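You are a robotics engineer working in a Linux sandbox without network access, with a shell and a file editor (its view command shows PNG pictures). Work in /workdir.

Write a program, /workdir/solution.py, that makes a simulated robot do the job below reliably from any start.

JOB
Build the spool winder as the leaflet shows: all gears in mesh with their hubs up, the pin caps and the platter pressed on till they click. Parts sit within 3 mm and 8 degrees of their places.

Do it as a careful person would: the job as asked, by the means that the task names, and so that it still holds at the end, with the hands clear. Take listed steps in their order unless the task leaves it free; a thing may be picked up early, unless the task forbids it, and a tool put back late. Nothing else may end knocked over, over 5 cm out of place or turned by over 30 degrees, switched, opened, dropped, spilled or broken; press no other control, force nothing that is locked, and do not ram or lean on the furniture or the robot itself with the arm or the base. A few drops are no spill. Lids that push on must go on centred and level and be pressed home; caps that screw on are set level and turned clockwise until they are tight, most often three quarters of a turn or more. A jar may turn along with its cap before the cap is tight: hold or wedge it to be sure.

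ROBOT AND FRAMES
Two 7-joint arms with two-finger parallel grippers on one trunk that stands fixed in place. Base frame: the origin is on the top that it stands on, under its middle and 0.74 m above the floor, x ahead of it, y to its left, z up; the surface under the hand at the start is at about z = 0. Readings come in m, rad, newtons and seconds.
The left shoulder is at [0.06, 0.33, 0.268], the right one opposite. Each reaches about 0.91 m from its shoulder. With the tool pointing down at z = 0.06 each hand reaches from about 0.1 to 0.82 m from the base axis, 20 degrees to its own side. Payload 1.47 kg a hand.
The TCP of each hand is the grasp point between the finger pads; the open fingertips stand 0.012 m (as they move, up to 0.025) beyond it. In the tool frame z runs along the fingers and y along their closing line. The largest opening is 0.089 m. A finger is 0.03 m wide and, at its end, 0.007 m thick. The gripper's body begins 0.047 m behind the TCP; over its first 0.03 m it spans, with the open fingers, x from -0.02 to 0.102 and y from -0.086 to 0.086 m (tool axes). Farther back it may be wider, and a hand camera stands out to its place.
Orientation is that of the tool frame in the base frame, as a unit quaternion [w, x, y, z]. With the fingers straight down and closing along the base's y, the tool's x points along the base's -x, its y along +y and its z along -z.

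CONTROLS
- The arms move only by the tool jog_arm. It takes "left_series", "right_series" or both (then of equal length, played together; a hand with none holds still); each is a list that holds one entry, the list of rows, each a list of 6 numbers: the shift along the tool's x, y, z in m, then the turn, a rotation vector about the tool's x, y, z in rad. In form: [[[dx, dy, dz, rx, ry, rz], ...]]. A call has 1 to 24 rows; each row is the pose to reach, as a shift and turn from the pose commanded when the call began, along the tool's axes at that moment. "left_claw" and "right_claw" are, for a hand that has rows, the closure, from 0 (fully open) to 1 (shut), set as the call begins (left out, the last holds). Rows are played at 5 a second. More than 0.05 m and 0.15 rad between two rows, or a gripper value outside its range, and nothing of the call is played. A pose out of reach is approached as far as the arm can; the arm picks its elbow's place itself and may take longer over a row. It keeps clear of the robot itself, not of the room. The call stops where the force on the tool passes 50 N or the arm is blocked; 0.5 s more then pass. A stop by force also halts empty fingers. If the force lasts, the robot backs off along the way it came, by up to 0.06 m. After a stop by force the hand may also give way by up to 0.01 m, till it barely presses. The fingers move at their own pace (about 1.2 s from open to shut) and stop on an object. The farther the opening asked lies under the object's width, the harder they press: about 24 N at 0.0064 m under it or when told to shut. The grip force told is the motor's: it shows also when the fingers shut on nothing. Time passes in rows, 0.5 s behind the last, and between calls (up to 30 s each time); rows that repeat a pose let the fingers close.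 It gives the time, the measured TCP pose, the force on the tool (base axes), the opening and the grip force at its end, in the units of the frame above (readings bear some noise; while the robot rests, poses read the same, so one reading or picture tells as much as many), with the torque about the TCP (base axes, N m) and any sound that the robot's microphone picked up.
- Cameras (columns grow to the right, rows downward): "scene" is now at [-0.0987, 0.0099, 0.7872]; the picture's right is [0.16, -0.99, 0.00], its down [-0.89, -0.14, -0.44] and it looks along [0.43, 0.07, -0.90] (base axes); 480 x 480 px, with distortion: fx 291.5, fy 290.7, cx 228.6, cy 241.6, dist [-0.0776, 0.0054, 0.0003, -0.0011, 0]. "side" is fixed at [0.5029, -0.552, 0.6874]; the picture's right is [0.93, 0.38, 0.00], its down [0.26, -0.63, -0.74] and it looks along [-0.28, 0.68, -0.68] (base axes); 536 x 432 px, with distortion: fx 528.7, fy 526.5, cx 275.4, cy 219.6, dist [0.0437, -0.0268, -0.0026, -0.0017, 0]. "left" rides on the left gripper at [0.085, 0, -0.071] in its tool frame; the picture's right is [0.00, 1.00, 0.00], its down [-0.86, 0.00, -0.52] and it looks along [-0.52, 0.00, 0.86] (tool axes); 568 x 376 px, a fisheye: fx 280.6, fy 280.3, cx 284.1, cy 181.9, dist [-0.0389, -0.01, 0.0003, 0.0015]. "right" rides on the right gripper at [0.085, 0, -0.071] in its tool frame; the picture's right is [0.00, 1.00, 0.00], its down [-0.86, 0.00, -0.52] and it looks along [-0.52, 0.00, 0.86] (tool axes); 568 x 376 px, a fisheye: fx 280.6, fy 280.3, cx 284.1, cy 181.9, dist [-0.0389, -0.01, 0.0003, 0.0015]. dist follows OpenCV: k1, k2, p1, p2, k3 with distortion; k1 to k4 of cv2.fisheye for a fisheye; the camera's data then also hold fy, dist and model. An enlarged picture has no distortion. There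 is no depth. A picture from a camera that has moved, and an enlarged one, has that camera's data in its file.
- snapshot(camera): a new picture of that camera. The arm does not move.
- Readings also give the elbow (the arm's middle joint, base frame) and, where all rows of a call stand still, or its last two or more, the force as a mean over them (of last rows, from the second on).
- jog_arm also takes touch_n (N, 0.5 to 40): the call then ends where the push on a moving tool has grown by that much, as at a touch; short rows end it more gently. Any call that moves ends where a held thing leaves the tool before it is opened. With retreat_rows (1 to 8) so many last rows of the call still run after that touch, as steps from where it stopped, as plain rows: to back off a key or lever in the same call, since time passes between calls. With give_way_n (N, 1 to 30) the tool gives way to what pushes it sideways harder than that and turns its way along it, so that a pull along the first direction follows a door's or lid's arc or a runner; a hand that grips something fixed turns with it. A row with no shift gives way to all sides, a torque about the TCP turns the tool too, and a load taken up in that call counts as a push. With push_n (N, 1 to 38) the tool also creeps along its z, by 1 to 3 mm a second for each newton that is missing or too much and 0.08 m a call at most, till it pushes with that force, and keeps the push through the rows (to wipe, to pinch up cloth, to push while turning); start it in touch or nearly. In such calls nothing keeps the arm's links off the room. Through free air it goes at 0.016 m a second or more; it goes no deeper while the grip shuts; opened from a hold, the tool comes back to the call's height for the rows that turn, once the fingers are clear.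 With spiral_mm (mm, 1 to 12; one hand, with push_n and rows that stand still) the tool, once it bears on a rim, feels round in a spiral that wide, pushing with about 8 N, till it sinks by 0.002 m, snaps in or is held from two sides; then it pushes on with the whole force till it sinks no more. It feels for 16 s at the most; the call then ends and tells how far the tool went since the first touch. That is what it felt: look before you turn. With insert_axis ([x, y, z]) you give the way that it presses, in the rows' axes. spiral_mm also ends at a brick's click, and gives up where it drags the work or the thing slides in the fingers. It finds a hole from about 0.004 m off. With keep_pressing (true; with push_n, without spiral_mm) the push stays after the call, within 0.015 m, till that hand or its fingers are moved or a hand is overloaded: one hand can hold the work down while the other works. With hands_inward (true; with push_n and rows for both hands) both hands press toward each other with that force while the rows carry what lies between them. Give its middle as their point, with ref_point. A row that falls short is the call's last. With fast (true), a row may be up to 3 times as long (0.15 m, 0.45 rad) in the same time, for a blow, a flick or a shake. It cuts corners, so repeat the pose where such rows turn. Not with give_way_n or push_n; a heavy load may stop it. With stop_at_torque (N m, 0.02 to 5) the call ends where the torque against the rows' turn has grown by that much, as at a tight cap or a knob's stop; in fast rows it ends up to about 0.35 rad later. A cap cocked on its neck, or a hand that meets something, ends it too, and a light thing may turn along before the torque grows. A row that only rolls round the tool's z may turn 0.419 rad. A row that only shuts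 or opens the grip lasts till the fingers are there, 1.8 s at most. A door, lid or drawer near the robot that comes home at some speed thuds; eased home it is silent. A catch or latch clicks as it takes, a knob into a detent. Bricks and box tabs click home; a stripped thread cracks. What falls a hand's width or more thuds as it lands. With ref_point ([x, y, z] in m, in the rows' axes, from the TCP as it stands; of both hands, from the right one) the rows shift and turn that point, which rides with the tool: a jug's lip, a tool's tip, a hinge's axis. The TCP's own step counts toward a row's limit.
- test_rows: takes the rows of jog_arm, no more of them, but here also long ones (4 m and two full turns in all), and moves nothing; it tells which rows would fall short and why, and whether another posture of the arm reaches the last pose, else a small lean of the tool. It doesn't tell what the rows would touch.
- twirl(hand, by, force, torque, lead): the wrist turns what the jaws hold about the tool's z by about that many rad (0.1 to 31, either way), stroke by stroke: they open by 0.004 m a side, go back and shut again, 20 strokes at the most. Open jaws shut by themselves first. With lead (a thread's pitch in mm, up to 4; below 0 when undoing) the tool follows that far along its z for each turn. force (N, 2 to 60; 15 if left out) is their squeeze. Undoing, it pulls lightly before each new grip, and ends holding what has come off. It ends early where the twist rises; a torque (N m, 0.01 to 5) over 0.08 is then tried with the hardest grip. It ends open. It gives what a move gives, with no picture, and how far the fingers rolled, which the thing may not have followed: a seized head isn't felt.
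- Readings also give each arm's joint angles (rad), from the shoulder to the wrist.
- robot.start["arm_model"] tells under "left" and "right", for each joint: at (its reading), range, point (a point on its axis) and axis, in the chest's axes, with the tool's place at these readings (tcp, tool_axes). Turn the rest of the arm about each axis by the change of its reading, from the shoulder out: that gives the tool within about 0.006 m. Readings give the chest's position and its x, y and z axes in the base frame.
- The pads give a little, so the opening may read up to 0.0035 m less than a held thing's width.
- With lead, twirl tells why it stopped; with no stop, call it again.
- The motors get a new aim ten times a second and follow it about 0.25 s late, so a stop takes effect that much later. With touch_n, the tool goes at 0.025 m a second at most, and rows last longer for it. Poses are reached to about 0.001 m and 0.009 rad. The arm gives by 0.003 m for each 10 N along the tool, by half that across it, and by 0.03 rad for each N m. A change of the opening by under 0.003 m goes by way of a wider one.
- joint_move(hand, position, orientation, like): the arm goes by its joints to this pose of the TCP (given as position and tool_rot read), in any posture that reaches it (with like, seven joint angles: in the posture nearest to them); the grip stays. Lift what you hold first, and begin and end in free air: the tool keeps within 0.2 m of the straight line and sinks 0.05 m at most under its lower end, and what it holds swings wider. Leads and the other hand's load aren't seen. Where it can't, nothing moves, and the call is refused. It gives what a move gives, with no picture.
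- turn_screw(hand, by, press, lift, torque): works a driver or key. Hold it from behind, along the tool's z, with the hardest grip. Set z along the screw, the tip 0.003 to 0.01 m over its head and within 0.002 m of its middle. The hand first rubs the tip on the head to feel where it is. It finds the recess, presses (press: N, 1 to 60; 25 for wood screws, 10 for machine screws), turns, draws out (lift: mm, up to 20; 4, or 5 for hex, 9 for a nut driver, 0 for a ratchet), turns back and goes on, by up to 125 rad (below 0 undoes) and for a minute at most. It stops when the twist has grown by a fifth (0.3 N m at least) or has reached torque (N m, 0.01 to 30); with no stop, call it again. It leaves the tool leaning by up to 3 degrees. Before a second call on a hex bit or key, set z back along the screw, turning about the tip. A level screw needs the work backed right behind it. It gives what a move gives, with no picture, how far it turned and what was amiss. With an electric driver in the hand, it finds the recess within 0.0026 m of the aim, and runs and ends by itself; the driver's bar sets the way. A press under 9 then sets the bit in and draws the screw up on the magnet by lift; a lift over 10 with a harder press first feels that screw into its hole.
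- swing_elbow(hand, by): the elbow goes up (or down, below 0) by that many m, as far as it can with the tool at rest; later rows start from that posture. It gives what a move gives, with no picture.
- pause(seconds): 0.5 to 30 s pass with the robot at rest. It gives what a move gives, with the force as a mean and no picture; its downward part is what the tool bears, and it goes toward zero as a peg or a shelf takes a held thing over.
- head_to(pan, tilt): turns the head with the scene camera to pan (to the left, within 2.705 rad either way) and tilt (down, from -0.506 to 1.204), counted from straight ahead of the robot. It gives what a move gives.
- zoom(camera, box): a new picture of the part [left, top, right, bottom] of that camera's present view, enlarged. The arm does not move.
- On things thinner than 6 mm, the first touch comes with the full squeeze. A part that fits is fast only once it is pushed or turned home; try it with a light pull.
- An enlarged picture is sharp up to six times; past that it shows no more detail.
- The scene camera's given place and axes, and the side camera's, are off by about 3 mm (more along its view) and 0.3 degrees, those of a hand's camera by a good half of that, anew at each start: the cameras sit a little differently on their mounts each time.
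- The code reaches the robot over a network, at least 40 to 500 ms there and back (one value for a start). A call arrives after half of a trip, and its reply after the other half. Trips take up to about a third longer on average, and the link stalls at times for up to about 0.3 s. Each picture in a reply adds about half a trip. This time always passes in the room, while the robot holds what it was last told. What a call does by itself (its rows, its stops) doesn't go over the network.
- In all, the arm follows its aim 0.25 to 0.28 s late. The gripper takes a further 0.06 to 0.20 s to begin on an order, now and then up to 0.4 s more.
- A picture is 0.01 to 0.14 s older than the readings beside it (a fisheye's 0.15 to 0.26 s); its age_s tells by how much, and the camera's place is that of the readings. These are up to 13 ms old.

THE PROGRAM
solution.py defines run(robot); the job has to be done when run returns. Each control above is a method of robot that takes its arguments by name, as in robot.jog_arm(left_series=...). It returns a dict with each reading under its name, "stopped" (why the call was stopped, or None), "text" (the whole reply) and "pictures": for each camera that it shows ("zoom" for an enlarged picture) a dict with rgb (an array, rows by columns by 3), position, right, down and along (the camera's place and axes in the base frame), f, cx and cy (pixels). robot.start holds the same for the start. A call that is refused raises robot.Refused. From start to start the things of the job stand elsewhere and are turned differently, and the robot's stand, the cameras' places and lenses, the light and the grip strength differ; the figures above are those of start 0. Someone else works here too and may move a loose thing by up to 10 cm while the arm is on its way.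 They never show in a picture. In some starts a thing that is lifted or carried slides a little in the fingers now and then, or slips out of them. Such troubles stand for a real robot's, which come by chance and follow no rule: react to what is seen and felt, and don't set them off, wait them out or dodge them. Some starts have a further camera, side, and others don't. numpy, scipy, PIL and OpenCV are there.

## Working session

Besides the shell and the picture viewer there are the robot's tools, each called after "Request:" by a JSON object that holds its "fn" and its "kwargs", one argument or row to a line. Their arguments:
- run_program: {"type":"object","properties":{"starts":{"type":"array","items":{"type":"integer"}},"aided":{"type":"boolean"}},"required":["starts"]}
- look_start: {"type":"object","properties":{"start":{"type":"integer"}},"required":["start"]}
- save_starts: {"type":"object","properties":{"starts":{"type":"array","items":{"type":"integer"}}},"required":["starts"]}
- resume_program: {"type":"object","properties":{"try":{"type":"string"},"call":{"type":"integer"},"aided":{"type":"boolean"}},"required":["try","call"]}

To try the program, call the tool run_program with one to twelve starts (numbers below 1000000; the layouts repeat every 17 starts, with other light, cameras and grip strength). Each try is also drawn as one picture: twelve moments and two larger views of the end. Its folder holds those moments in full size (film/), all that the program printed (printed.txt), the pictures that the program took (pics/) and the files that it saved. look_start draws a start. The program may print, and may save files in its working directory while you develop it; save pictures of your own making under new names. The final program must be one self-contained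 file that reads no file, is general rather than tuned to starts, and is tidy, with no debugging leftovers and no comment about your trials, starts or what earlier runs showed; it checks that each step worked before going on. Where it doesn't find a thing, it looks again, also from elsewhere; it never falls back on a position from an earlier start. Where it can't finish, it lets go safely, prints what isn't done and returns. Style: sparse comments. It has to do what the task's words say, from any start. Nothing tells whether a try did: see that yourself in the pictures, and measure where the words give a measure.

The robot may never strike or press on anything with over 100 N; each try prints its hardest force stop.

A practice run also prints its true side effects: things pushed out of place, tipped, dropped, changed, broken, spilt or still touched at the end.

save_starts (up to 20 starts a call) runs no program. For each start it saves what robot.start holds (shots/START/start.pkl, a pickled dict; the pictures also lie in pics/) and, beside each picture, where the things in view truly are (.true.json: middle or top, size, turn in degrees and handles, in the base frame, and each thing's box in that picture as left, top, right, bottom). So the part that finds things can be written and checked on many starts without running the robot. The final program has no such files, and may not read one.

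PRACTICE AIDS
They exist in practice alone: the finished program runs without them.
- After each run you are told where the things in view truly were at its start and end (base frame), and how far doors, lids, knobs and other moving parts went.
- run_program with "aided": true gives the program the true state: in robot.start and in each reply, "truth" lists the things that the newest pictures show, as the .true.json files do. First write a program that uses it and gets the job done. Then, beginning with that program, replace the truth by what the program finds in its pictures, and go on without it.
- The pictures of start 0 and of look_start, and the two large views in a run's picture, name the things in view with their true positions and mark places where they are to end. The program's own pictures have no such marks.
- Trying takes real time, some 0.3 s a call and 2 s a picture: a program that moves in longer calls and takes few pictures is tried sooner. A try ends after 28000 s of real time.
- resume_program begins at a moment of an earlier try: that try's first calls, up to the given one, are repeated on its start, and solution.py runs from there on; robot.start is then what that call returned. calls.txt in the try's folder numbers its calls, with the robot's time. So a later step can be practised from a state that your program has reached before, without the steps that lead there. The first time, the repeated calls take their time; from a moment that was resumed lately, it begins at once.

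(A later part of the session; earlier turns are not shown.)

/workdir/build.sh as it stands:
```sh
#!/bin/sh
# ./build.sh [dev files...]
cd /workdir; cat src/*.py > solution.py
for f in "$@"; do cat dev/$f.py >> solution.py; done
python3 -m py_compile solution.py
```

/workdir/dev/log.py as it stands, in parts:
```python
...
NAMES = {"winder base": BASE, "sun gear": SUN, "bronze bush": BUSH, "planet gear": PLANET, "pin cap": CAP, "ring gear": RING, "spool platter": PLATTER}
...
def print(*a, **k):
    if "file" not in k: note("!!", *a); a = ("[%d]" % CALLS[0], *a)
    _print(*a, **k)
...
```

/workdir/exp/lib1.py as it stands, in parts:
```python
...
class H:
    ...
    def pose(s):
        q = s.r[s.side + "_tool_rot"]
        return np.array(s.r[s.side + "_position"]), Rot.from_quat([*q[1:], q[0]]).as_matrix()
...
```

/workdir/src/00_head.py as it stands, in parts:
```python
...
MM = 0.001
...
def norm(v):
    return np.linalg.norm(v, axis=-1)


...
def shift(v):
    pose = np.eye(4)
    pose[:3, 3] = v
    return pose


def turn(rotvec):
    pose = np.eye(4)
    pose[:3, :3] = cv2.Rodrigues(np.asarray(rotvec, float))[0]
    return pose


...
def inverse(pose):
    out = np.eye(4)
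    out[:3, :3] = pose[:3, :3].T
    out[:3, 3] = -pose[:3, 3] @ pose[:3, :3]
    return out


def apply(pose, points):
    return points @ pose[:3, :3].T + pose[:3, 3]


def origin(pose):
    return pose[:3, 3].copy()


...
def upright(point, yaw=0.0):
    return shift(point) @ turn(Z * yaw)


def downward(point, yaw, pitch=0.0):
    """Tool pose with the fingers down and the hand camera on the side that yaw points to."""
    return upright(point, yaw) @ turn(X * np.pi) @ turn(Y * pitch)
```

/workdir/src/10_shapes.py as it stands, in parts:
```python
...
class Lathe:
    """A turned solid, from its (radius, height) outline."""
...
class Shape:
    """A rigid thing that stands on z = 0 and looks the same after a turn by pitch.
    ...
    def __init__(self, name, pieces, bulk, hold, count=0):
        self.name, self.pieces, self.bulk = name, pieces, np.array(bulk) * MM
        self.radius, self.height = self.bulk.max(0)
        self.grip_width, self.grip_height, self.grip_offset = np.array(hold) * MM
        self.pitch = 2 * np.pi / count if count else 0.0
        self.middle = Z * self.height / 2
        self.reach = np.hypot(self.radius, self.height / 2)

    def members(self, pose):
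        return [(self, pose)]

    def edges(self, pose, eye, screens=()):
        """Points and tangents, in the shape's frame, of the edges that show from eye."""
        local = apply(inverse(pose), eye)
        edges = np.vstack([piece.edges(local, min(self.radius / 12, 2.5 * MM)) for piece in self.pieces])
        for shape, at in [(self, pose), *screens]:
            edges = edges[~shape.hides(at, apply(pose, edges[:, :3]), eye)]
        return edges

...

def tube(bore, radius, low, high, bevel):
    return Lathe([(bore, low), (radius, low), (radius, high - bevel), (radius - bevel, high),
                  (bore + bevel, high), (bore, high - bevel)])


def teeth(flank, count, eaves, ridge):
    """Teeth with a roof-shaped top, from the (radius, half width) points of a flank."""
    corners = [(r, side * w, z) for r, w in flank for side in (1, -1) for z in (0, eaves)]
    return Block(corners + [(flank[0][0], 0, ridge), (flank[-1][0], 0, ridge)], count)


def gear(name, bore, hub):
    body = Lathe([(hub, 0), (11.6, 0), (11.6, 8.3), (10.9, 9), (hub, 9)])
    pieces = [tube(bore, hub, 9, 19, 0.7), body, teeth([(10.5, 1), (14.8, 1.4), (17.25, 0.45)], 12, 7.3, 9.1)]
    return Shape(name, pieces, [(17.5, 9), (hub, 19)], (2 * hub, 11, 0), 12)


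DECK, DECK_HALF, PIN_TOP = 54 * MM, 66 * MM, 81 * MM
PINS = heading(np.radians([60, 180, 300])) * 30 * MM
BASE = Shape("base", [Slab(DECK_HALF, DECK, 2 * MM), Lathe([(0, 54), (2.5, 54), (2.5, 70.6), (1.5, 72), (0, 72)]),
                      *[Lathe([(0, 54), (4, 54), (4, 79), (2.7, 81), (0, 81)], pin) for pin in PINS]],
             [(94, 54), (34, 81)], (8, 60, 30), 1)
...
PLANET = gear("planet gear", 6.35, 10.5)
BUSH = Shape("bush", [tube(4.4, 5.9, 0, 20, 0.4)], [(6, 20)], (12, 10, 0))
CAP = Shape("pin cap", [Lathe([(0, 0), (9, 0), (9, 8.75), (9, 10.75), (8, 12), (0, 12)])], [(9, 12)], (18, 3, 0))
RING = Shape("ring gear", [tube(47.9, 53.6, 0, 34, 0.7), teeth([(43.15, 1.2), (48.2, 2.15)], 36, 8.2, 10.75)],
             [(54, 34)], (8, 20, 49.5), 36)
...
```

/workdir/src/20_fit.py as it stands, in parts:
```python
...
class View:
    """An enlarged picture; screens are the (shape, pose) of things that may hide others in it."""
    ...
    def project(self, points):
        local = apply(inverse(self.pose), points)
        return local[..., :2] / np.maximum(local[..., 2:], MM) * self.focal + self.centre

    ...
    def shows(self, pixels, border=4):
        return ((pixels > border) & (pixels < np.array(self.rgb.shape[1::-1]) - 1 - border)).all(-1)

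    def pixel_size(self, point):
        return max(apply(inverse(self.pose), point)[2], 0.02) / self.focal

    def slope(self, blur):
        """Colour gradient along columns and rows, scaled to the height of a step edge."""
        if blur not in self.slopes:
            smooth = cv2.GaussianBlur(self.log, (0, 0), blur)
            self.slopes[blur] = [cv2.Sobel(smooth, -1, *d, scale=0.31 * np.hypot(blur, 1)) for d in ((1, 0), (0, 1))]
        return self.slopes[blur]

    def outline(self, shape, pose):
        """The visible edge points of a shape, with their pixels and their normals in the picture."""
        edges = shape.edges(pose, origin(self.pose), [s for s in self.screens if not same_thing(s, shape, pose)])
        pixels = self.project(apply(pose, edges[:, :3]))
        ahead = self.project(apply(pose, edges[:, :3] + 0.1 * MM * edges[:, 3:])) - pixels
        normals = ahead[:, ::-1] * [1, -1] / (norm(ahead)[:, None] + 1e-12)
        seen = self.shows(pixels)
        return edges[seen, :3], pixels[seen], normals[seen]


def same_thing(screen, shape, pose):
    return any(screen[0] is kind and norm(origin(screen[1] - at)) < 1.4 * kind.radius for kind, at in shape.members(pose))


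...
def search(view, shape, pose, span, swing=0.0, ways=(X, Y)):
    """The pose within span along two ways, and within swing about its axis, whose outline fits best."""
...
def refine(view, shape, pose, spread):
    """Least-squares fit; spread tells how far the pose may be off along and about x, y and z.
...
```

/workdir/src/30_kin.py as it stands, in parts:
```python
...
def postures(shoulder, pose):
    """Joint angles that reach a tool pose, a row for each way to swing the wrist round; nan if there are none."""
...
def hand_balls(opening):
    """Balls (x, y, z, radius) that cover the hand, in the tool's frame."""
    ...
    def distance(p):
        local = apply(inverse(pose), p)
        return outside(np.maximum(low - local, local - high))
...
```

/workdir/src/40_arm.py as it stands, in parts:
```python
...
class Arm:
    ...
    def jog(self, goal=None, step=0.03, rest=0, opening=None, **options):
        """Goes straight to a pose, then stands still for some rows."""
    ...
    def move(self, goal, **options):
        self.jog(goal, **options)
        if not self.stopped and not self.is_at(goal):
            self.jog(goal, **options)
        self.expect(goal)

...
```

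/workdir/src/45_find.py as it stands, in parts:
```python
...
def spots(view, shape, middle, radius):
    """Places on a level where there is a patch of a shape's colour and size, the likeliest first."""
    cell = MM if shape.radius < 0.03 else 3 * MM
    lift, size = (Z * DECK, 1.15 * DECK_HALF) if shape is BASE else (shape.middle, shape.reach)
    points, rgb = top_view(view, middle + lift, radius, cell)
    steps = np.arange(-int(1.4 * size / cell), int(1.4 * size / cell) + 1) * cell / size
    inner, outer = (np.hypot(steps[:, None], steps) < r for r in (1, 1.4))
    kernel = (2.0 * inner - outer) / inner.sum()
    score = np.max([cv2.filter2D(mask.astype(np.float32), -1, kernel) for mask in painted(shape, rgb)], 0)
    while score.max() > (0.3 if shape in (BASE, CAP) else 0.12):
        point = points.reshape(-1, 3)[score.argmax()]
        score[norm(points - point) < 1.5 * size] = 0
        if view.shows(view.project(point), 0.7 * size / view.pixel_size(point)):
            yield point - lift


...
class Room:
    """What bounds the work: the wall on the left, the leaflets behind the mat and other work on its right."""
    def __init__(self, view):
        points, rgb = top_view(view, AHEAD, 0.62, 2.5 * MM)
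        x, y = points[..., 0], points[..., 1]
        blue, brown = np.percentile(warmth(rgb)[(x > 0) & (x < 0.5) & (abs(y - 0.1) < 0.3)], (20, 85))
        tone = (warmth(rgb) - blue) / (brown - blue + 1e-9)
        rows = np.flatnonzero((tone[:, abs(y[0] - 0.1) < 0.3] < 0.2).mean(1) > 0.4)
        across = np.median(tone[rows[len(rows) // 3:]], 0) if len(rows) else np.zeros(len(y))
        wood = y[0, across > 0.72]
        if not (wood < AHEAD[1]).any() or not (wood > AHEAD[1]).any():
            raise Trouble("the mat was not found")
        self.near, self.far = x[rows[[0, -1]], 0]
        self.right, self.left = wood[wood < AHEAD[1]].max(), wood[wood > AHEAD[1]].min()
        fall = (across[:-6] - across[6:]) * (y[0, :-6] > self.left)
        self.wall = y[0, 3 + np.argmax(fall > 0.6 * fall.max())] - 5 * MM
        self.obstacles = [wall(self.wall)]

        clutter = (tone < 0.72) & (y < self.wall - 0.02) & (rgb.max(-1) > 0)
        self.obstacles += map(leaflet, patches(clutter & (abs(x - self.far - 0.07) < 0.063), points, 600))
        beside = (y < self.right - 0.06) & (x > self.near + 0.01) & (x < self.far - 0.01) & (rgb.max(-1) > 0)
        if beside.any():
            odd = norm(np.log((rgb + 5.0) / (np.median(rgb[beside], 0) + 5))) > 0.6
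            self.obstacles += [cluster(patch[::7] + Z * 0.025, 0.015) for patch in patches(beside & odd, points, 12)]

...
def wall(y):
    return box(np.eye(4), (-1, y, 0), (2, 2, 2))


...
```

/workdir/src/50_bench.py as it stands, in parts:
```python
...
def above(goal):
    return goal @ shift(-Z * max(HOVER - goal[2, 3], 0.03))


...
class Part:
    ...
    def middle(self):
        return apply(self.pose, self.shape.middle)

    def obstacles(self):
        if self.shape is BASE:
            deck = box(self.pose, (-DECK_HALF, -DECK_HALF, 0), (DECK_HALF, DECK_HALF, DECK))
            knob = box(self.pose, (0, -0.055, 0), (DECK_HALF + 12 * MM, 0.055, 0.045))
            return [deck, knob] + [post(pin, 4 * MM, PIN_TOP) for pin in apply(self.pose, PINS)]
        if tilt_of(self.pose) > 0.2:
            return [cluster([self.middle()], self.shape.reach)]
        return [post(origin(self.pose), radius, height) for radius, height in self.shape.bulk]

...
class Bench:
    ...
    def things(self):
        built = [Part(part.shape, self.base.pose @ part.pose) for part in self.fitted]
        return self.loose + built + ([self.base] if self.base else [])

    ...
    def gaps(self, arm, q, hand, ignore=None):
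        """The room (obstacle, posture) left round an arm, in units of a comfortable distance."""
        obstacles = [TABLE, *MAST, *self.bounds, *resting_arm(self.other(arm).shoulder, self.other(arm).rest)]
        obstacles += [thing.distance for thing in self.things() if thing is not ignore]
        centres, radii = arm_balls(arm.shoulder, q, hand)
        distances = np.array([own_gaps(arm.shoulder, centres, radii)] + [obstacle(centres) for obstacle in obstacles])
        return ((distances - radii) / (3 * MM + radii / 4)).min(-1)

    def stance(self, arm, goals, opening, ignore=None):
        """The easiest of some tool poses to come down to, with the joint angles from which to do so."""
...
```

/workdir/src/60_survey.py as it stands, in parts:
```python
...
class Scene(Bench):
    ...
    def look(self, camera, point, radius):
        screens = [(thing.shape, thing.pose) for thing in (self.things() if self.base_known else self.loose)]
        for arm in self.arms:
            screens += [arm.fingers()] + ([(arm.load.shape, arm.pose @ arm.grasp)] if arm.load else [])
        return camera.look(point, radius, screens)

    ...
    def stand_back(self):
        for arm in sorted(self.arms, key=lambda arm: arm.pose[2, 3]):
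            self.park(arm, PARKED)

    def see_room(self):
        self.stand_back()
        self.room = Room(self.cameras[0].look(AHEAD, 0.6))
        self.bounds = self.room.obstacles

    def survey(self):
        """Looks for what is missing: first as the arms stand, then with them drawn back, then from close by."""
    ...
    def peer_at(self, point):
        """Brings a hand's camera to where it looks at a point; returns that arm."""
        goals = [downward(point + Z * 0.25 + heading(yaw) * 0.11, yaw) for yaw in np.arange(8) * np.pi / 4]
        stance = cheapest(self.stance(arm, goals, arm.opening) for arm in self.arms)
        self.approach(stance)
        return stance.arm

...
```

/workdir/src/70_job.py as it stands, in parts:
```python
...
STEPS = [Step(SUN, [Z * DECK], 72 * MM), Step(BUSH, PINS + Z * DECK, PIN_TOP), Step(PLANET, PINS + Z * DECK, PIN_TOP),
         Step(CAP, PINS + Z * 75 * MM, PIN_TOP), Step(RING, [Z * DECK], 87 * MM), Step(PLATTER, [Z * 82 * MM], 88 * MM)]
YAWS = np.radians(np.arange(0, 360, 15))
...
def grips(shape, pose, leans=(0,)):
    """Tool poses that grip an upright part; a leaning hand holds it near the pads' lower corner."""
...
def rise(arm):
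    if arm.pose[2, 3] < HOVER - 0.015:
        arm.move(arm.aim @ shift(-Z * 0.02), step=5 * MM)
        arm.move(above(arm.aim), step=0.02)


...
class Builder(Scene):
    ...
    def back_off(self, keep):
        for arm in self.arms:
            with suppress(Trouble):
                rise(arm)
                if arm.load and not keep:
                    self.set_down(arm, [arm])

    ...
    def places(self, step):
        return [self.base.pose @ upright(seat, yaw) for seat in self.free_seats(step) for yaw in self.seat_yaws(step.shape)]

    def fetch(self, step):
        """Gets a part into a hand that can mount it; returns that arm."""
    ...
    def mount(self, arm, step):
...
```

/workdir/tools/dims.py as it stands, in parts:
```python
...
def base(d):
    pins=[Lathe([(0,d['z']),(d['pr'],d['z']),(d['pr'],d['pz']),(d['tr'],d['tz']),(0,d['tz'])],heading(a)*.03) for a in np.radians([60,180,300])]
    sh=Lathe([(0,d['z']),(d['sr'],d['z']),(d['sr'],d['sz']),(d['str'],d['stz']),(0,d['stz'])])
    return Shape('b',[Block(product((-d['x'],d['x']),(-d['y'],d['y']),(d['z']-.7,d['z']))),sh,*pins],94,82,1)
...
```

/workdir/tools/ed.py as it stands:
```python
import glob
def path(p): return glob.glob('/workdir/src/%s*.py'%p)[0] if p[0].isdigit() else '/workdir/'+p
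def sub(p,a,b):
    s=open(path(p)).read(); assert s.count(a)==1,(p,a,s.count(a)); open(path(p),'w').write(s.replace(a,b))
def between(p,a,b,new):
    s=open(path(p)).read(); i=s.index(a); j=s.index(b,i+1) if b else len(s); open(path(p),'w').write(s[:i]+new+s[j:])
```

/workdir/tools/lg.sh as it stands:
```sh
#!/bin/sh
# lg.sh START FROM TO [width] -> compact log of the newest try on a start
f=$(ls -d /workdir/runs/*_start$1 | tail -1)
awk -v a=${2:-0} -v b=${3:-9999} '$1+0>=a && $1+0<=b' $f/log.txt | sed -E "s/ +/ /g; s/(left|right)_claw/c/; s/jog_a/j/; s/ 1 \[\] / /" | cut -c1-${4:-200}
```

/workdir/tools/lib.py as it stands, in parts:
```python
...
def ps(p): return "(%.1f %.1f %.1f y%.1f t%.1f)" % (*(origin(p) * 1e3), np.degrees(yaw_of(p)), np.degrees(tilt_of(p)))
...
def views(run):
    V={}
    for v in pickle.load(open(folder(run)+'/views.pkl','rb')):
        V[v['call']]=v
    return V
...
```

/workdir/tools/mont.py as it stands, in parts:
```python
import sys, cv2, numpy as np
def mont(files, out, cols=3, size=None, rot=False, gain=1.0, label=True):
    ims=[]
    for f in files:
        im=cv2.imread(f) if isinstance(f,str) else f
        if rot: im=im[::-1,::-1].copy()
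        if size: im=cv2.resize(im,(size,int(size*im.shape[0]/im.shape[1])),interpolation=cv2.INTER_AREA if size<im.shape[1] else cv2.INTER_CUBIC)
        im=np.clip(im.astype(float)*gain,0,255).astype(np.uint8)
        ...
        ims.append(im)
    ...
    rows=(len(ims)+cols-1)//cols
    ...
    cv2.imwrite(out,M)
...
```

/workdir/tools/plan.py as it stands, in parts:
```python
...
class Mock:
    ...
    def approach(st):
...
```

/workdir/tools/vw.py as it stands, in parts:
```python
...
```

```bash
cd /workdir/tools; python3 - <<'E'
from lib import *
V=views('23s77')
S=set()
for c,v in V.items():
    if c>227:
        for t in v['truth']:
            if t['name']=='pin cap' and t['centre'][2]>.09:
                k=str(t)
                if k not in S and len(S)<4: S.add(k);print(c,k)
print([(c,origin(v['pose']).round(2)) for c,v in V.items() if 227<c<250][::3])
E
python3 vw.py 23s77 225 704 723 -n -c 3 -s 500; cd ..; tools/lg.sh 77 228 330 130 | grep " j \|joint" | head -8
```

```text
228 {'name': 'pin cap', 'centre': [0.346, 0.174, 0.202], 'size': [0.018, 0.018, 0.012], 'yaw': -47.0, 'tilt': 39, 'foot_top_z': [0.19, 0.215]}
229 {'name': 'pin cap', 'centre': [0.345, 0.174, 0.202], 'size': [0.018, 0.018, 0.012], 'yaw': -47.0, 'tilt': 39, 'foot_top_z': [0.19, 0.215]}
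242 {'name': 'pin cap', 'centre': [0.345, 0.174, 0.202], 'size': [0.018, 0.018, 0.012], 'yaw': -48.0, 'tilt': 39, 'foot_top_z': [0.19, 0.215]}
243 {'name': 'pin cap', 'centre': [0.345, 0.174, 0.203], 'size': [0.018, 0.018, 0.012], 'yaw': -48.0, 'tilt': 39, 'foot_top_z': [0.19, 0.215]}
[(228, array([-0.1 ,  0.02,  0.79])), (231, array([-0.1 ,  0.02,  0.79])), (234, array([-0.1 ,  0.02,  0.79])), (237, array([-0.1 ,  0.02,  0.79])), (240, array([ 0.35, -0.04,  0.89])), (243, array([0.38, 0.09, 0.24])), (246, array([0.38, 0.09, 0.24])), (249, array([ 0.56, -0.61,  0.45]))]
 256 335 joint r -> [ 349.4 -329.9 604. ] F [-0.3, 0.1, 0.5] w 0.0019 24.6 q [ 0. -0.7 0. 1.7 0. 1.6 0. ] 
 257 337 joint l -> [350.8 329.6 603.8] F [0.0, -0.7, 0.8] w 0.0258 0.1 q [ 0. -0.7 0. 1.7 -0. 1.6 0. ] 
 258 340 j l 1 [0. 0. 0.] {'c': 0.0} -> [349.5 330.2 603.8] F [-0.6, -0.4, 0.0] w 0.0886 0.1 q [ 0. -0.7 0. 1.7 0. 1.6 0. ] 
 259 340 j r 1 [0. 0. 0.] {'c': 1.0} -> [ 349.9 -329.6 603.8] F [0.1, 0.5, 0.7] w 0.0 22.4 q [ 0. -0.7 0. 1.7 0. 1.6 0. ] 
 297 354 joint l -> [517.7 -8.1 279.2] F [-0.3, -0.7, -0.6] w 0.0886 0.2 q [ 0.6 0.3 0. 1.5 -0. 1.3 -0.1] 
 299 356 joint l -> [367.4 -57.5 782.9] F [-0.3, 0.4, -0.9] w 0.0886 0.0 q [ 0.9 -0.2 0. 1.2 0. 1. -0. ] 
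 300 358 joint r -> [417.2 -97.2 381.2] F [0.3, 0.0, 0.0] w 0.0 22.5 q [ 0.6 -0.3 -0. 1.9 -0. 1.4 0.6] 
 301 360 joint r -> [270.8 69.4 280.8] F [0.2, -0.5, -0.1] w 0.0 22.1 q [ 1. -0.1 0. 2. 0. 1.2 1.1] 
```

View /workdir/v/m.png

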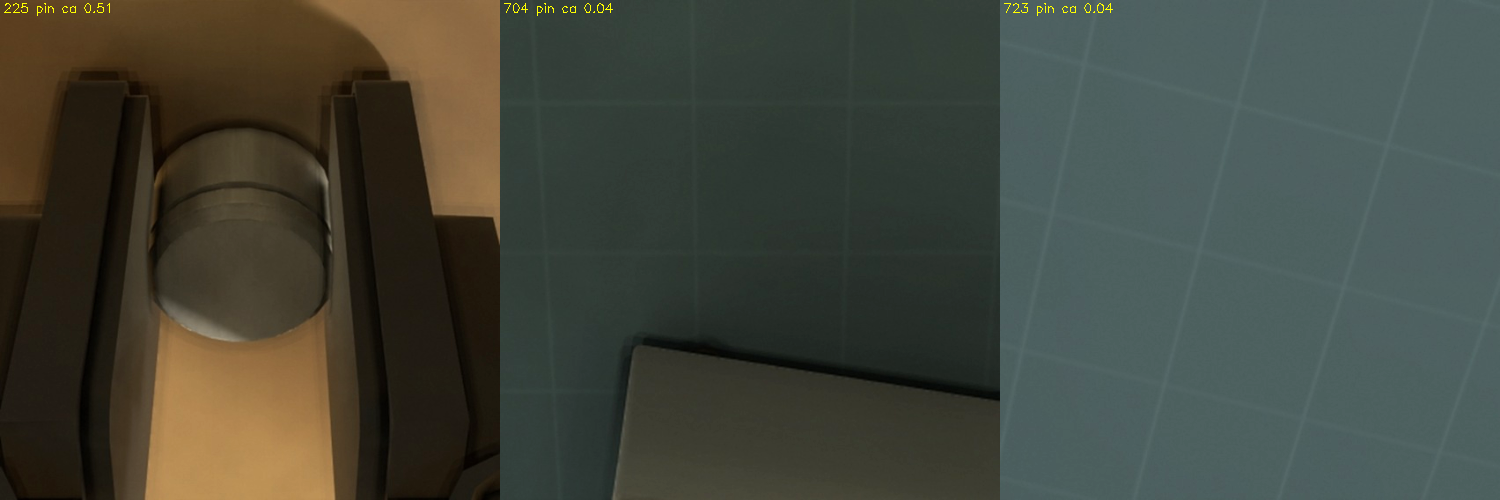

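```bash
cd /workdir
cd tools; python3 - <<'E'
from lib import *
from plan import Mock
b=Builder(Mock(5));b.bounds=[wall(.69)]
b.base=Part(BASE,upright([.399,.329,0],np.radians(-172)))
names=['own','table','m0','m1','m2','m3','wall','col','arm','base']
for pt in ([.168,.263,0],[.165,.265,0]):
  for arm in b.arms:
    for lean in (0,16,-16,32,-32,45,-45):
        best=(-9,)
        G=grips(CAP,shift(pt),[np.radians(lean)])
        for g in G:
            lo,hi=postures(arm.shoulder,g),postures(arm.shoulder,above(g))
            for a,c in zip(lo,hi):
                if abs(a-c)[3:].max()<1:
                    ga=b.gaps(arm,np.array([a,c]),hand_balls(.03))
                    if ga.min()>best[0]: best=(ga.min().round(2),names[ga.min(1).argmin()],a)
        print(pt,arm.side,lean,best,round(b.stance(arm,G,.03).cost,1))
E
```

```text
[0.168, 0.263, 0] left 0 (np.float64(0.01), 'own', array([-2.05, -0.6 ,  1.07,  3.07, -2.15, -0.64,  0.93])) 22.4
[0.168, 0.263, 0] left 16 (np.float64(0.9), 'own', array([-1.96, -1.07,  1.43,  2.95, -2.07, -0.95, -2.13])) 16.3
[0.168, 0.263, 0] left -16 (np.float64(1.04), 'table', array([ 0.78,  0.49, -1.45,  2.77, -2.54, -0.68,  2.15])) 12.6
[0.168, 0.263, 0] left 32 (np.float64(1.15), 'table', array([-0.14,  0.34,  0.44,  2.71,  2.55, -0.73,  0.1 ])) 9.8
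[0.168, 0.263, 0] left -32 (np.float64(1.15), 'table', array([ 0.58,  0.81, -1.17,  2.54, -2.49, -0.97,  2.16])) 5.8
[0.168, 0.263, 0] left 45 (np.float64(1.16), 'table', array([ 0.55,  0.94, -1.49,  2.77,  0.99,  1.66,  2.69])) 7.8
[0.168, 0.263, 0] left -45 (np.float64(0.26), 'table', array([ 0.51,  1.06, -1.08,  2.36, -2.49, -1.19,  2.17])) 8.3
[0.168, 0.263, 0] right 0 (np.float64(0.01), 'col', array([ 0.88,  0.82,  0.63,  1.62, -0.59,  0.9 ,  1.48])) 18.0
[0.168, 0.263, 0] right 16 (np.float64(0.9), 'col', array([ 1.05,  0.88,  0.39,  1.37, -0.11,  1.13, -2.27])) 11.0
[0.168, 0.263, 0] right -16 (np.float64(1.04), 'table', array([ 0.5 ,  1.12,  1.09,  1.61, -0.8 ,  0.99,  2.  ])) 4.9
[0.168, 0.263, 0] right 32 (np.float64(1.15), 'table', array([ 1.04,  0.61,  0.2 ,  2.1 , -0.89, -0.12,  0.52])) 7.8
[0.168, 0.263, 0] right -32 (np.float64(1.15), 'table', array([ 0.29,  1.59,  1.48,  1.55, -1.08,  1.22,  1.99])) 5.5
[0.168, 0.263, 0] right 45 (np.float64(1.16), 'table', array([-2.76, -1.84, -1.5 ,  2.03,  0.78, -1.21, -2.28])) 6.7
[0.168, 0.263, 0] right -45 (np.float64(0.26), 'table', array([ 0.31,  1.38,  1.2 ,  1.54, -0.51,  1.  ,  1.63])) 9.7
[0.165, 0.265, 0] left 0 (np.float64(-0.23), 'own', array([-1.53, -0.27,  0.73,  2.98, -2.68, -0.41,  1.63])) inf
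[0.165, 0.265, 0] left 16 (np.float64(0.55), 'own', array([-1.95, -1.07,  1.42,  2.96, -2.08, -0.94, -2.13])) 18.0
[0.165, 0.265, 0] left -16 (np.float64(1.04), 'table', array([ 0.8 ,  0.48, -1.46,  2.78, -2.54, -0.67,  2.15])) 12.9
[0.165, 0.265, 0] left 32 (np.float64(1.15), 'table', array([-2.16, -0.89,  1.28,  3.04,  1.09,  1.48,  2.98])) 11.1
[0.165, 0.265, 0] left -32 (np.float64(1.15), 'table', array([ 0.59,  0.81, -1.18,  2.55, -2.49, -0.96,  2.16])) 6.0
[0.165, 0.265, 0] left 45 (np.float64(1.16), 'table', array([ 0.56,  0.93, -1.5 ,  2.78,  0.99,  1.64,  2.69])) 8.0
[0.165, 0.265, 0] left -45 (np.float64(0.26), 'table', array([ 0.52,  1.06, -1.08,  2.37, -2.49, -1.18,  2.18])) 8.3
[0.165, 0.265, 0] right 0 (np.float64(-0.23), 'col', array([ 0.89,  0.82,  0.63,  1.62, -0.59,  0.9 ,  1.48])) inf
[0.165, 0.265, 0] right 16 (np.float64(0.55), 'col', array([ 1.05,  0.88,  0.39,  1.37, -0.11,  1.13, -2.27])) 12.9
[0.165, 0.265, 0] right -16 (np.float64(1.04), 'table', array([ 0.51,  1.12,  1.09,  1.61, -0.8 ,  0.99,  2.01])) 5.2
[0.165, 0.265, 0] right 32 (np.float64(0.99), 'col', array([ 1.04,  0.74,  0.52,  1.69,  2.31, -0.31, -2.62])) 9.0
[0.165, 0.265, 0] right -32 (np.float64(1.15), 'table', array([ 0.3 ,  1.6 ,  1.48,  1.55, -1.09,  1.22,  2.  ])) 5.5
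[0.165, 0.265, 0] right 45 (np.float64(1.16), 'table', array([ 0.01,  1.65,  1.35,  2.14, -2.33,  0.82,  0.87])) 6.7
[0.165, 0.265, 0] right -45 (np.float64(0.26), 'table', array([ 0.31,  1.38,  1.21,  1.54, -0.51,  1.  ,  1.64])) 9.7
```

```bash
cd /workdir; grep "== found" runs/023_start73/log.txt | cut -c1-500;  tools/lg.sh 73 263 263 150 | sed -n '8,14p'; cd tools; python3 - <<'E'
from lib import *
V=views('23s73')
for c,v in V.items():
    if c<60 and len(v['marks'])==1 and v['marks'][0][0]=='pin cap': print(c,ps(v['marks'][0][1]),round(v['marks'][0][2],2))
E
```

```text
  34     8 == found [('sun g', 391, 135, 0), ('plane', 456, 39, 0), ('pin c', 289, 152, 0), ('bush', 360, 75, 0), ('bush', 324, 108, 0), ('plane', 184, 173, 0), ('pin c', 86, 178, 0), ('bush', 236, 149, 0), ('plane', 272, 320, 0), ('pin c', 358, 398, 0), ('platt', 366, 531, 0), ('ring ', 82, 492, 0)] (404.4 330.7 0.0 y-172.1 t0.0) missing []
 263 387 ===== pin cap
 263 387 == approach left inf (358.2 397.8 27.1 y0.0 t180.0) [ 2.01 -0.54 -1.43 2.24 2.53 -1.08 -2.22]
 263 387 !! pin cap: no hand can get at the place
 263 387 ===== pin cap
 263 387 == approach left inf (358.2 397.8 27.1 y0.0 t180.0) [ 2.01 -0.54 -1.43 2.24 2.53 -1.08 -2.22]
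 263 387 !! pin cap: no hand can get at the place
 263 387 ===== pin cap
9 (288.7 151.5 0.0 y0.0 t0.0) 0.67
10 (332.4 -91.1 0.0 y0.0 t0.0) 0.12
15 (86.4 177.8 0.0 y0.0 t0.0) 0.66
19 (358.2 397.8 0.0 y0.0 t0.0) 0.51
```

```bash
cd /workdir/tools; python3 vw.py 23s73 16-19 -c 4 -s 400
```

```text
(no output)
```

View /workdir/v/m.png

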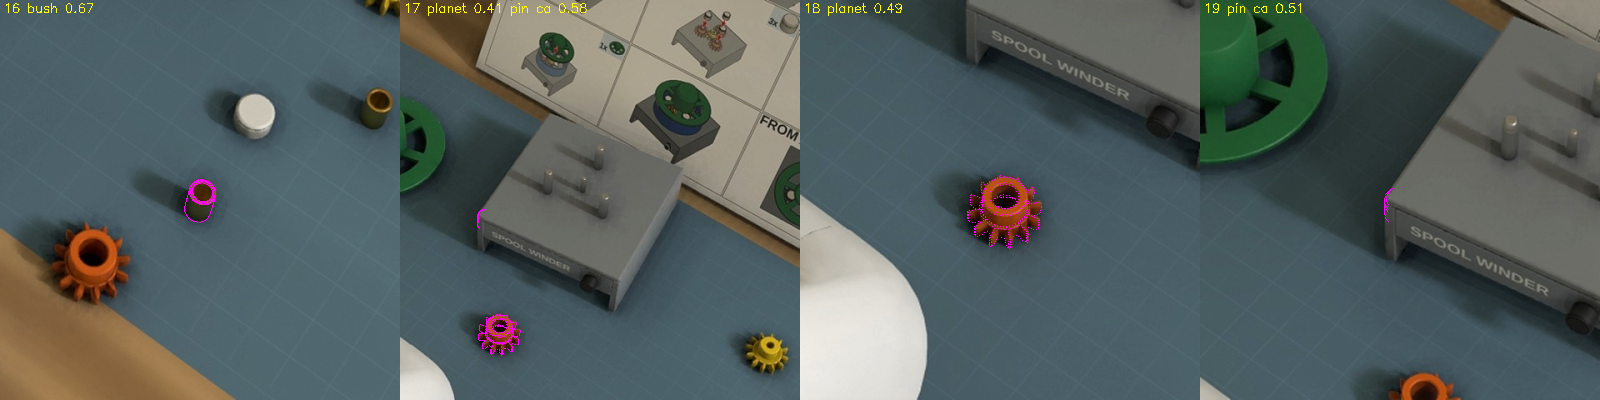

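```bash
cd /workdir && cp -r src src_023 && cd tools && python3 - <<'E'
from ed import *
# shapes
between('10','def gear(','DECK, DECK_HALF','''def gear(name, bore, hub):
    body = Lathe([(bore, 0), (11.6, 0), (11.6, 8.3), (10.9, 9), (hub, 9), *crown(bore, hub, 19, 0.7)])
    pieces = [body, teeth([(10.5, 1), (14.8, 1.4), (17.25, 0.45)], 12, 7.3, 9.1)]
    return Shape(name, pieces, [(17.25, 9), (hub, 19)], (2 * hub, 11, 0), 12)


''')
between('10','def tube(','def teeth','''def crown(bore, radius, height, bevel):
    return [(radius, height - bevel), (radius - bevel, height), (bore + bevel, height), (bore, height - bevel)]


def tube(bore, radius, height, bevel):
    return Lathe([(bore, 0), (radius, 0), *crown(bore, radius, height, bevel)])


''')
sub('10','tube(4.4, 5.9, 0, 20, 0.4)','tube(4.4, 5.9, 20, 0.4)')
sub('10','tube(47.9, 53.6, 0, 34, 0.7)','tube(47.9, 53.6, 34, 0.7)')
sub('10','''CAP = Shape("pin cap", [Lathe([(0, 0), (9, 0), (9, 8.75), (9, 10.75), (8, 12), (0, 12)])], [(9, 12)], (18, 3, 0))''',
'''CAP = Shape("pin cap", [Lathe([(0, 7), (4.4, 7), (4.4, 0), (9, 0), (9, 8.75), (9, 10.75), (8, 12), (0, 12)])],
            [(9, 12)], (18, 3, 0))''')
sub('10','''    def edges(self, pose, eye, screens=()):
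        """Points and''','''    def lowest(self, pose):
        return pose[2, 3] + (self.bulk @ (-norm(pose[:2, 2]), min(pose[2, 2], 0))).min()

    def edges(self, pose, eye, screens=()):
        """Points and''')
# fitting
sub('20','''    def slope(self, blur):''','''    def shrunk(self, scale):
        rgb = cv2.resize(self.rgb, None, fx=scale, fy=scale, interpolation=cv2.INTER_AREA)
        cx, cy = (self.centre + 0.5) * scale - 0.5
        return View({"rgb": rgb, "f": self.focal * scale, "cx": cx, "cy": cy}, self.pose, self.screens)

    def slope(self, blur):''')
sub('20','''        return edges[seen, :3], pixels[seen], normals[seen]
''','''        return edges[seen, :3], pixels[seen], normals[seen]

    def exposure(self, shape, pose):
        """The share of a shape's outline that is neither hidden by others nor outside the picture."""
        return len(self.outline(shape, pose)[0]) / max(len(shape.edges(pose, origin(self.pose))), 1)
''')
open(path('20'),'a').write('''def onto(level, shape, pose, eye):
    """Moves a pose along the line of sight till the part rests on a level."""
    sight = apply(pose, shape.middle) - eye
    return shift(sight * (level - shape.lowest(pose)) / sight[2]) @ pose


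def locate_fallen(view, shape, middle):
    """Finds a part that may lie in any way: many starts in a coarse picture, the best of them in finer ones."""
    tilts = np.linspace(0, np.pi if shape.is_small else 1.0, 9 if shape.is_small else 5)
    poses = [upright(middle, yaw) @ turn(Y * tilt) @ shift(-shape.middle)
             for tilt in tilts for yaw in np.linspace(0, 2 * np.pi, 1 + round(15 * np.sin(tilt)), endpoint=False)]
    scale = 24 * view.pixel_size(middle) / shape.reach
    coarse = view.shrunk(scale)
    poses = [search(coarse, shape, pose, shape.reach / 2, shape.pitch / 3) for pose in poses]
    for finer, count in ((1, 16), (1.5, 10), (2.5, 6), (4, 1)):
        level = view.shrunk(min(scale * finer, 1))
        fits = [refine(level, shape, pose, np.repeat([0.02, 0.2], 3)) for pose in poses]
        fits = sorted(((pose, quality * level.exposure(shape, pose) ** 0.5) for pose, quality in fits), key=lambda fit: -fit[1])
        poses = [pose for pose, _ in fits[:count]]
    return fits[0]


''')
sub('10','''        self.reach = np.hypot(self.radius, self.height / 2)
''','''        self.reach = np.hypot(self.radius, self.height / 2)
        self.is_small = self.radius < 0.03
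''')
sub('45','cell = MM if shape.radius < 0.03 else 3 * MM','cell = MM if shape.is_small else 3 * MM')
sub('45','''        rows = np.flatnonzero((tone[:, abs(y[0] - 0.1) < 0.3] < 0.2).mean(1) > 0.4)
''','''        rows = np.flatnonzero(((tone < 0.2) & seen & (x > 0))[:, abs(y[0] - 0.1) < 0.3].mean(1) > 0.4)
''')
sub('45','x, y = points[..., 0], points[..., 1]','x, y, seen = points[..., 0], points[..., 1], view.shows(view.project(points))')
sub('45','(y < self.wall - 0.02) & (rgb.max(-1) > 0)','(y < self.wall - 0.02) & seen')
sub('45','(x < self.far - 0.01) & (rgb.max(-1) > 0)','(x < self.far - 0.01) & seen')
sub('50','(0, -0.055, 0), (DECK_HALF + 12 * MM, 0.055, 0.045)','(0, 0.028, 0), (DECK_HALF + 12 * MM, 0.052, 0.045)')
E
cat > ../dev/t.py <<'E'

def main(robot):
    b = Builder(robot); b.see_room(); b.survey()
    rng = np.random.default_rng(int(abs(b.base.pose[0, 3]) * 1e5))
    for k in (0, 1, 1): b.mount(b.fetch(STEPS[k]), STEPS[k])
    for k, how in ((1, rng.choice(["base", "table"])), (2, "base"), (2, "table"), (2, "table"), (3, "base"), (3, "table"), (3, "table")):
        try:
            step = STEPS[k]; arm = b.fetch(step)
            if how == "base":
                b.approach(b.stance(arm, [p @ inverse(arm.grasp) for p in b.places(step)], .03))
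                arm.move(shift([*rng.uniform(-.006, .006, 2), 0]) @ arm.aim)
            else:
                grid = np.array(list(product(np.arange(b.room.near + .08, b.room.far - .07, .02), np.arange(b.room.right + .08, b.room.left - .1, .02), [0])))
                space = np.min([t.distance(grid + Z * .005) for t in b.things()] + [norm(grid - d) for d in DROPS], 0)
                p = grid[space.argmax()]; DROPS.append(p)
                st = b.stance(arm, [downward(p + Z * .1, y, -1.1) for y in YAWS], .03); b.approach(st); arm.move(st.goal)
                arm.jog(arm.aim @ turn(-Y * rng.uniform(.2, .5)))
            arm.load = None; arm.jog(opening=.06, rest=4); rise(arm)
        except Trouble as e: print(e); b.back_off(False)
    b.stand_back(); robot.snapshot(camera="scene")
    for t in robot.truth:
        sh = NAMES.get(t["name"]); c = np.array(t["centre"])
        if sh and sh.is_small and all(norm(p.middle() - c) > .008 for p in b.things() if p.shape is sh):
            print(t["name"], t["centre"], t["tilt"])
            with suppress(Trouble):
                cam = b.peer_at(c * (1, 1, 0)).camera
                b.look(cam, c, .18); b.look(cam, c, 3 * sh.reach)
DROPS = []
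E
cd ..; ./build.sh log t
```

```text
(no output)
```

Request:
{"fn": "run_program", "kwargs": {
  "starts": [87,91,97],
  "aided": true
}}

```text
start 87: the program ran to its end; ended at 320 s after 241 calls; force stops 0; side effects: none; picture: runs/024_start87/film.png
truly, at the start (base frame, m): winder base middle [0.289, 0.177, 0.041], turned -178.0 degrees; sun gear middle [0.252, -0.09, 0.01], turned -147.0 degrees; bronze bush middle [0.216, -0.041, 0.01], turned -75.0 degrees; planet gear middle [0.405, -0.178, 0.01], turned -16.0 degrees; bronze bush middle [0.372, 0.037, 0.01], turned -81.0 degrees; planet gear middle [0.162, 0.177, 0.01], turned 7.0 degrees; bronze bush middle [0.588, -0.086, 0.01], turned -6.0 degrees; planet gear middle [0.431, 0.008, 0.01], turned 7.0 degrees; ring gear middle [0.219, 0.37, 0.017], turned 126.0 degrees; pin cap middle [0.419, 0.073, 0.006], turned 53.0 degrees; pin cap middle [0.357, -0.083, 0.006], turned 104.0 degrees; pin cap middle [0.224, 0.063, 0.006], turned -67.0 degrees; spool platter middle [0.38, 0.367, 0.024], turned -169.0 degrees; radio module middle [0.403, -0.282, 0.019], turned -96.0 degrees; spool winder leaflet middle [0.636, 0.156, 0.133], turned -88.0 degrees; relay middle [0.403, -0.339, 0.012], turned -83.0 degrees
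truly, at the end (base frame, m): winder base middle [0.289, 0.177, 0.041], turned -178.0 degrees; sun gear middle [0.289, 0.172, 0.064], turned -73.0 degrees; bronze bush middle [0.315, 0.188, 0.064], turned 31.0 degrees; planet gear middle [0.454, -0.043, 0.01], turned -144.0 degrees; bronze bush middle [0.291, 0.142, 0.064], turned -138.0 degrees; planet gear middle [0.447, 0.293, 0.01], turned -141.0 degrees; bronze bush middle [0.276, 0.041, 0.006], turned -112.0 degrees; planet gear middle [0.288, 0.143, 0.078], turned 150.0 degrees; ring gear middle [0.219, 0.37, 0.017], turned 126.0 degrees; pin cap middle [0.312, -0.099, 0.006], turned 45.0 degrees; pin cap middle [0.311, 0.123, 0.06], turned 157.0 degrees; pin cap middle [0.414, 0.006, 0.006], turned -151.0 degrees; spool platter middle [0.38, 0.367, 0.024], turned -169.0 degrees; spool winder leaflet middle [0.636, 0.156, 0.133], turned -88.0 degrees; radio module middle [0.403, -0.282, 0.019], turned -96.0 degrees; relay middle [0.403, -0.339, 0.012], turned -83.0 degrees
[117] a pose is out of reach
[148] a pose is out of reach
[196] a pose is out of reach
[210] the pin cap slipped out of the fingers
[217] planet gear [0.454, -0.043, 0.01] 180
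[221] planet gear [0.447, 0.293, 0.01] 0
[225] bronze bush [0.276, 0.041, 0.006] 90
[228] planet gear [0.288, 0.143, 0.078] 21
[232] pin cap [0.312, -0.099, 0.006] 180
[235] pin cap [0.311, 0.123, 0.06] 180
[238] pin cap [0.414, 0.006, 0.006] 180
[241] calls 241 time 319.5 cpu 30 MB 217

start 91: the program ran to its end; ended at 314 s after 198 calls; force stops 1, the hardest at 50 N; side effects: pressed on wally- with the arm or base; picture: runs/024_start91/film.png
truly, at the start (base frame, m): winder base middle [0.392, 0.183, 0.041], turned -90.0 degrees; sun gear middle [0.589, -0.16, 0.01], turned -133.0 degrees; bronze bush middle [0.498, 0.046, 0.01], turned -11.0 degrees; planet gear middle [0.453, -0.038, 0.01], turned 43.0 degrees; bronze bush middle [0.06, 0.072, 0.01], turned 10.0 degrees; planet gear middle [0.347, -0.005, 0.01], turned 173.0 degrees; bronze bush middle [0.241, -0.061, 0.01], turned 16.0 degrees; planet gear middle [0.235, 0.206, 0.01], turned -100.0 degrees; ring gear middle [0.236, 0.397, 0.017], turned 116.0 degrees; pin cap middle [0.398, -0.071, 0.006], turned -39.0 degrees; pin cap middle [0.228, 0.058, 0.006], turned 2.0 degrees; pin cap middle [0.306, -0.078, 0.006], turned -138.0 degrees; spool platter middle [0.414, 0.374, 0.024], turned -81.0 degrees; radio module middle [0.403, -0.282, 0.019], turned -96.0 degrees; spool winder leaflet middle [0.64, 0.176, 0.133], turned -87.0 degrees; relay middle [0.403, -0.339, 0.012], turned -83.0 degrees
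truly, at the end (base frame, m): winder base middle [0.393, 0.183, 0.041], turned -90.0 degrees; sun gear middle [0.398, 0.183, 0.064], turned -136.0 degrees; bronze bush middle [0.382, 0.157, 0.064], turned 125.0 degrees; planet gear middle [0.528, 0.178, 0.01], turned -19.0 degrees; bronze bush middle [0.455, 0.075, 0.006], turned -80.0 degrees; planet gear middle [0.297, 0.003, 0.01], turned -111.0 degrees; bronze bush middle [0.383, 0.209, 0.064], turned 15.0 degrees; planet gear middle [0.466, -0.009, 0.01], turned -19.0 degrees; ring gear middle [0.236, 0.397, 0.017], turned 116.0 degrees; pin cap middle [0.427, 0.183, 0.081], turned 37.0 degrees; pin cap middle [0.482, -0.216, 0.006], turned -32.0 degrees; pin cap middle [0.235, -0.212, 0.009], turned -121.0 degrees; spool platter middle [0.414, 0.374, 0.024], turned -81.0 degrees; radio module middle [0.403, -0.282, 0.019], turned -96.0 degrees; relay middle [0.403, -0.339, 0.012], turned -83.0 degrees; blade fuse middle [0.403, -0.399, 0.014], turned -90.0 degrees
[131] a pose is out of reach
[196] the right hand met something
Traceback (most recent call last):
  File "solution.py", line 1376, in run
    try: (globals().get("main") or _run)(Spy(robot))
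         ~~~~~~~~~~~~~~~~~~~~~~~~~~~~~~~^^^^^^^^^^^^
  File "solution.py", line 1428, in main
    b.stand_back(); robot.snapshot(camera="scene")
    ~~~~~~~~~~~~^^
  File "solution.py", line 969, in stand_back
    self.park(arm, PARKED)
    ~~~~~~~~~^^^^^^^^^^^^^
  File "solution.py", line 928, in park
    self.travel(arm, joints)
    ~~~~~~~~~~~^^^^^^^^^^^^^
  File "solution.py", line 922, in travel
    arm.swing(joints)
    ~~~~~~~~~^^^^^^^^
  File "solution.py", line 667, in swing
    self.expect(goal)
    ~~~~~~~~~~~^^^^^^
  File "solution.py", line 698, in expect
    raise Trouble(f"the {self.side} hand met something") if self.stopped else Refusal("a pose is out of reach")
<run_path>.Trouble: the right hand met something
[198] calls 198 time 312.2 cpu 27 MB 224

start 97: the program ran to its end; ended at 191 s after 138 calls; force stops 5, the hardest at 65 N; side effects: control leaflet was pushed out of place; control leaflet is still touched; picture: runs/024_start97/film.png
truly, at the start (base frame, m): winder base middle [0.202, 0.055, 0.041], turned 104.0 degrees; sun gear middle [0.36, 0.06, 0.01], turned 131.0 degrees; bronze bush middle [0.302, -0.173, 0.01], turned 135.0 degrees; planet gear middle [0.143, -0.121, 0.01], turned 140.0 degrees; bronze bush middle [0.402, -0.083, 0.01], turned 150.0 degrees; planet gear middle [0.394, -0.004, 0.01], turned 14.0 degrees; bronze bush middle [0.317, -0.204, 0.01], turned -32.0 degrees; planet gear middle [0.25, -0.118, 0.01], turned -93.0 degrees; ring gear middle [0.181, 0.218, 0.017], turned -8.0 degrees; pin cap middle [0.257, -0.243, 0.006], turned 41.0 degrees; pin cap middle [0.461, -0.181, 0.006], turned -169.0 degrees; pin cap middle [0.297, -0.069, 0.006], turned -41.0 degrees; spool platter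 middle [0.371, 0.346, 0.024], turned 123.0 degrees; spool winder leaflet middle [0.596, 0.075, 0.133], turned -90.0 degrees; radio module middle [0.353, -0.332, 0.019], turned -96.0 degrees; relay middle [0.353, -0.389, 0.012], turned -83.0 degrees
truly, at the end (base frame, m): winder base middle [0.203, 0.055, 0.041], turned 104.0 degrees; sun gear middle [0.198, 0.054, 0.064], turned 90.0 degrees; bronze bush middle [0.169, 0.046, 0.064], turned -151.0 degrees; planet gear middle [0.143, -0.121, 0.01], turned 140.0 degrees; bronze bush middle [0.218, 0.032, 0.064], turned 134.0 degrees; planet gear middle [0.163, 0.076, 0.068], turned 141.0 degrees; bronze bush middle [0.25, 0.045, 0.06], turned 49.0 degrees; planet gear middle [0.439, 0.143, 0.01], turned 14.0 degrees; ring gear middle [0.181, 0.218, 0.017], turned -8.0 degrees; pin cap middle [0.257, -0.243, 0.006], turned 41.0 degrees; pin cap middle [0.461, -0.181, 0.006], turned -169.0 degrees; pin cap middle [0.297, -0.069, 0.006], turned -41.0 degrees; spool platter middle [0.371, 0.346, 0.024], turned 123.0 degrees; control unit leaflet middle [0.625, -0.666, 0.145], turned -90.0 degrees; thumb nut middle [0.403, -0.629, 0.009], turned 90.0 degrees; board fan middle [0.413, -0.734, 0.008], turned -82.0 degrees
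[134] the right hand met something
[135] the right hand met something
[136] the right hand met something
[137] the right hand met something
Traceback (most recent call last):
  File "solution.py", line 1376, in run
    try: (globals().get("main") or _run)(Spy(robot))
         ~~~~~~~~~~~~~~~~~~~~~~~~~~~~~~~^^^^^^^^^^^^
  File "solution.py", line 1428, in main
    b.stand_back(); robot.snapshot(camera="scene")
    ~~~~~~~~~~~~^^
  File "solution.py", line 969, in stand_back
    self.park(arm, PARKED)
    ~~~~~~~~~^^^^^^^^^^^^^
  File "solution.py", line 928, in park
    self.travel(arm, joints)
    ~~~~~~~~~~~^^^^^^^^^^^^^
  File "solution.py", line 922, in travel
    arm.swing(joints)
    ~~~~~~~~~^^^^^^^^
  File "solution.py", line 667, in swing
    self.expect(goal)
    ~~~~~~~~~~~^^^^^^
  File "solution.py", line 698, in expect
    raise Trouble(f"the {self.side} hand met something") if self.stopped else Refusal("a pose is out of reach")
<run_path>.Trouble: the right hand met something
[138] calls 138 time 190.8 cpu 28 MB 152
```

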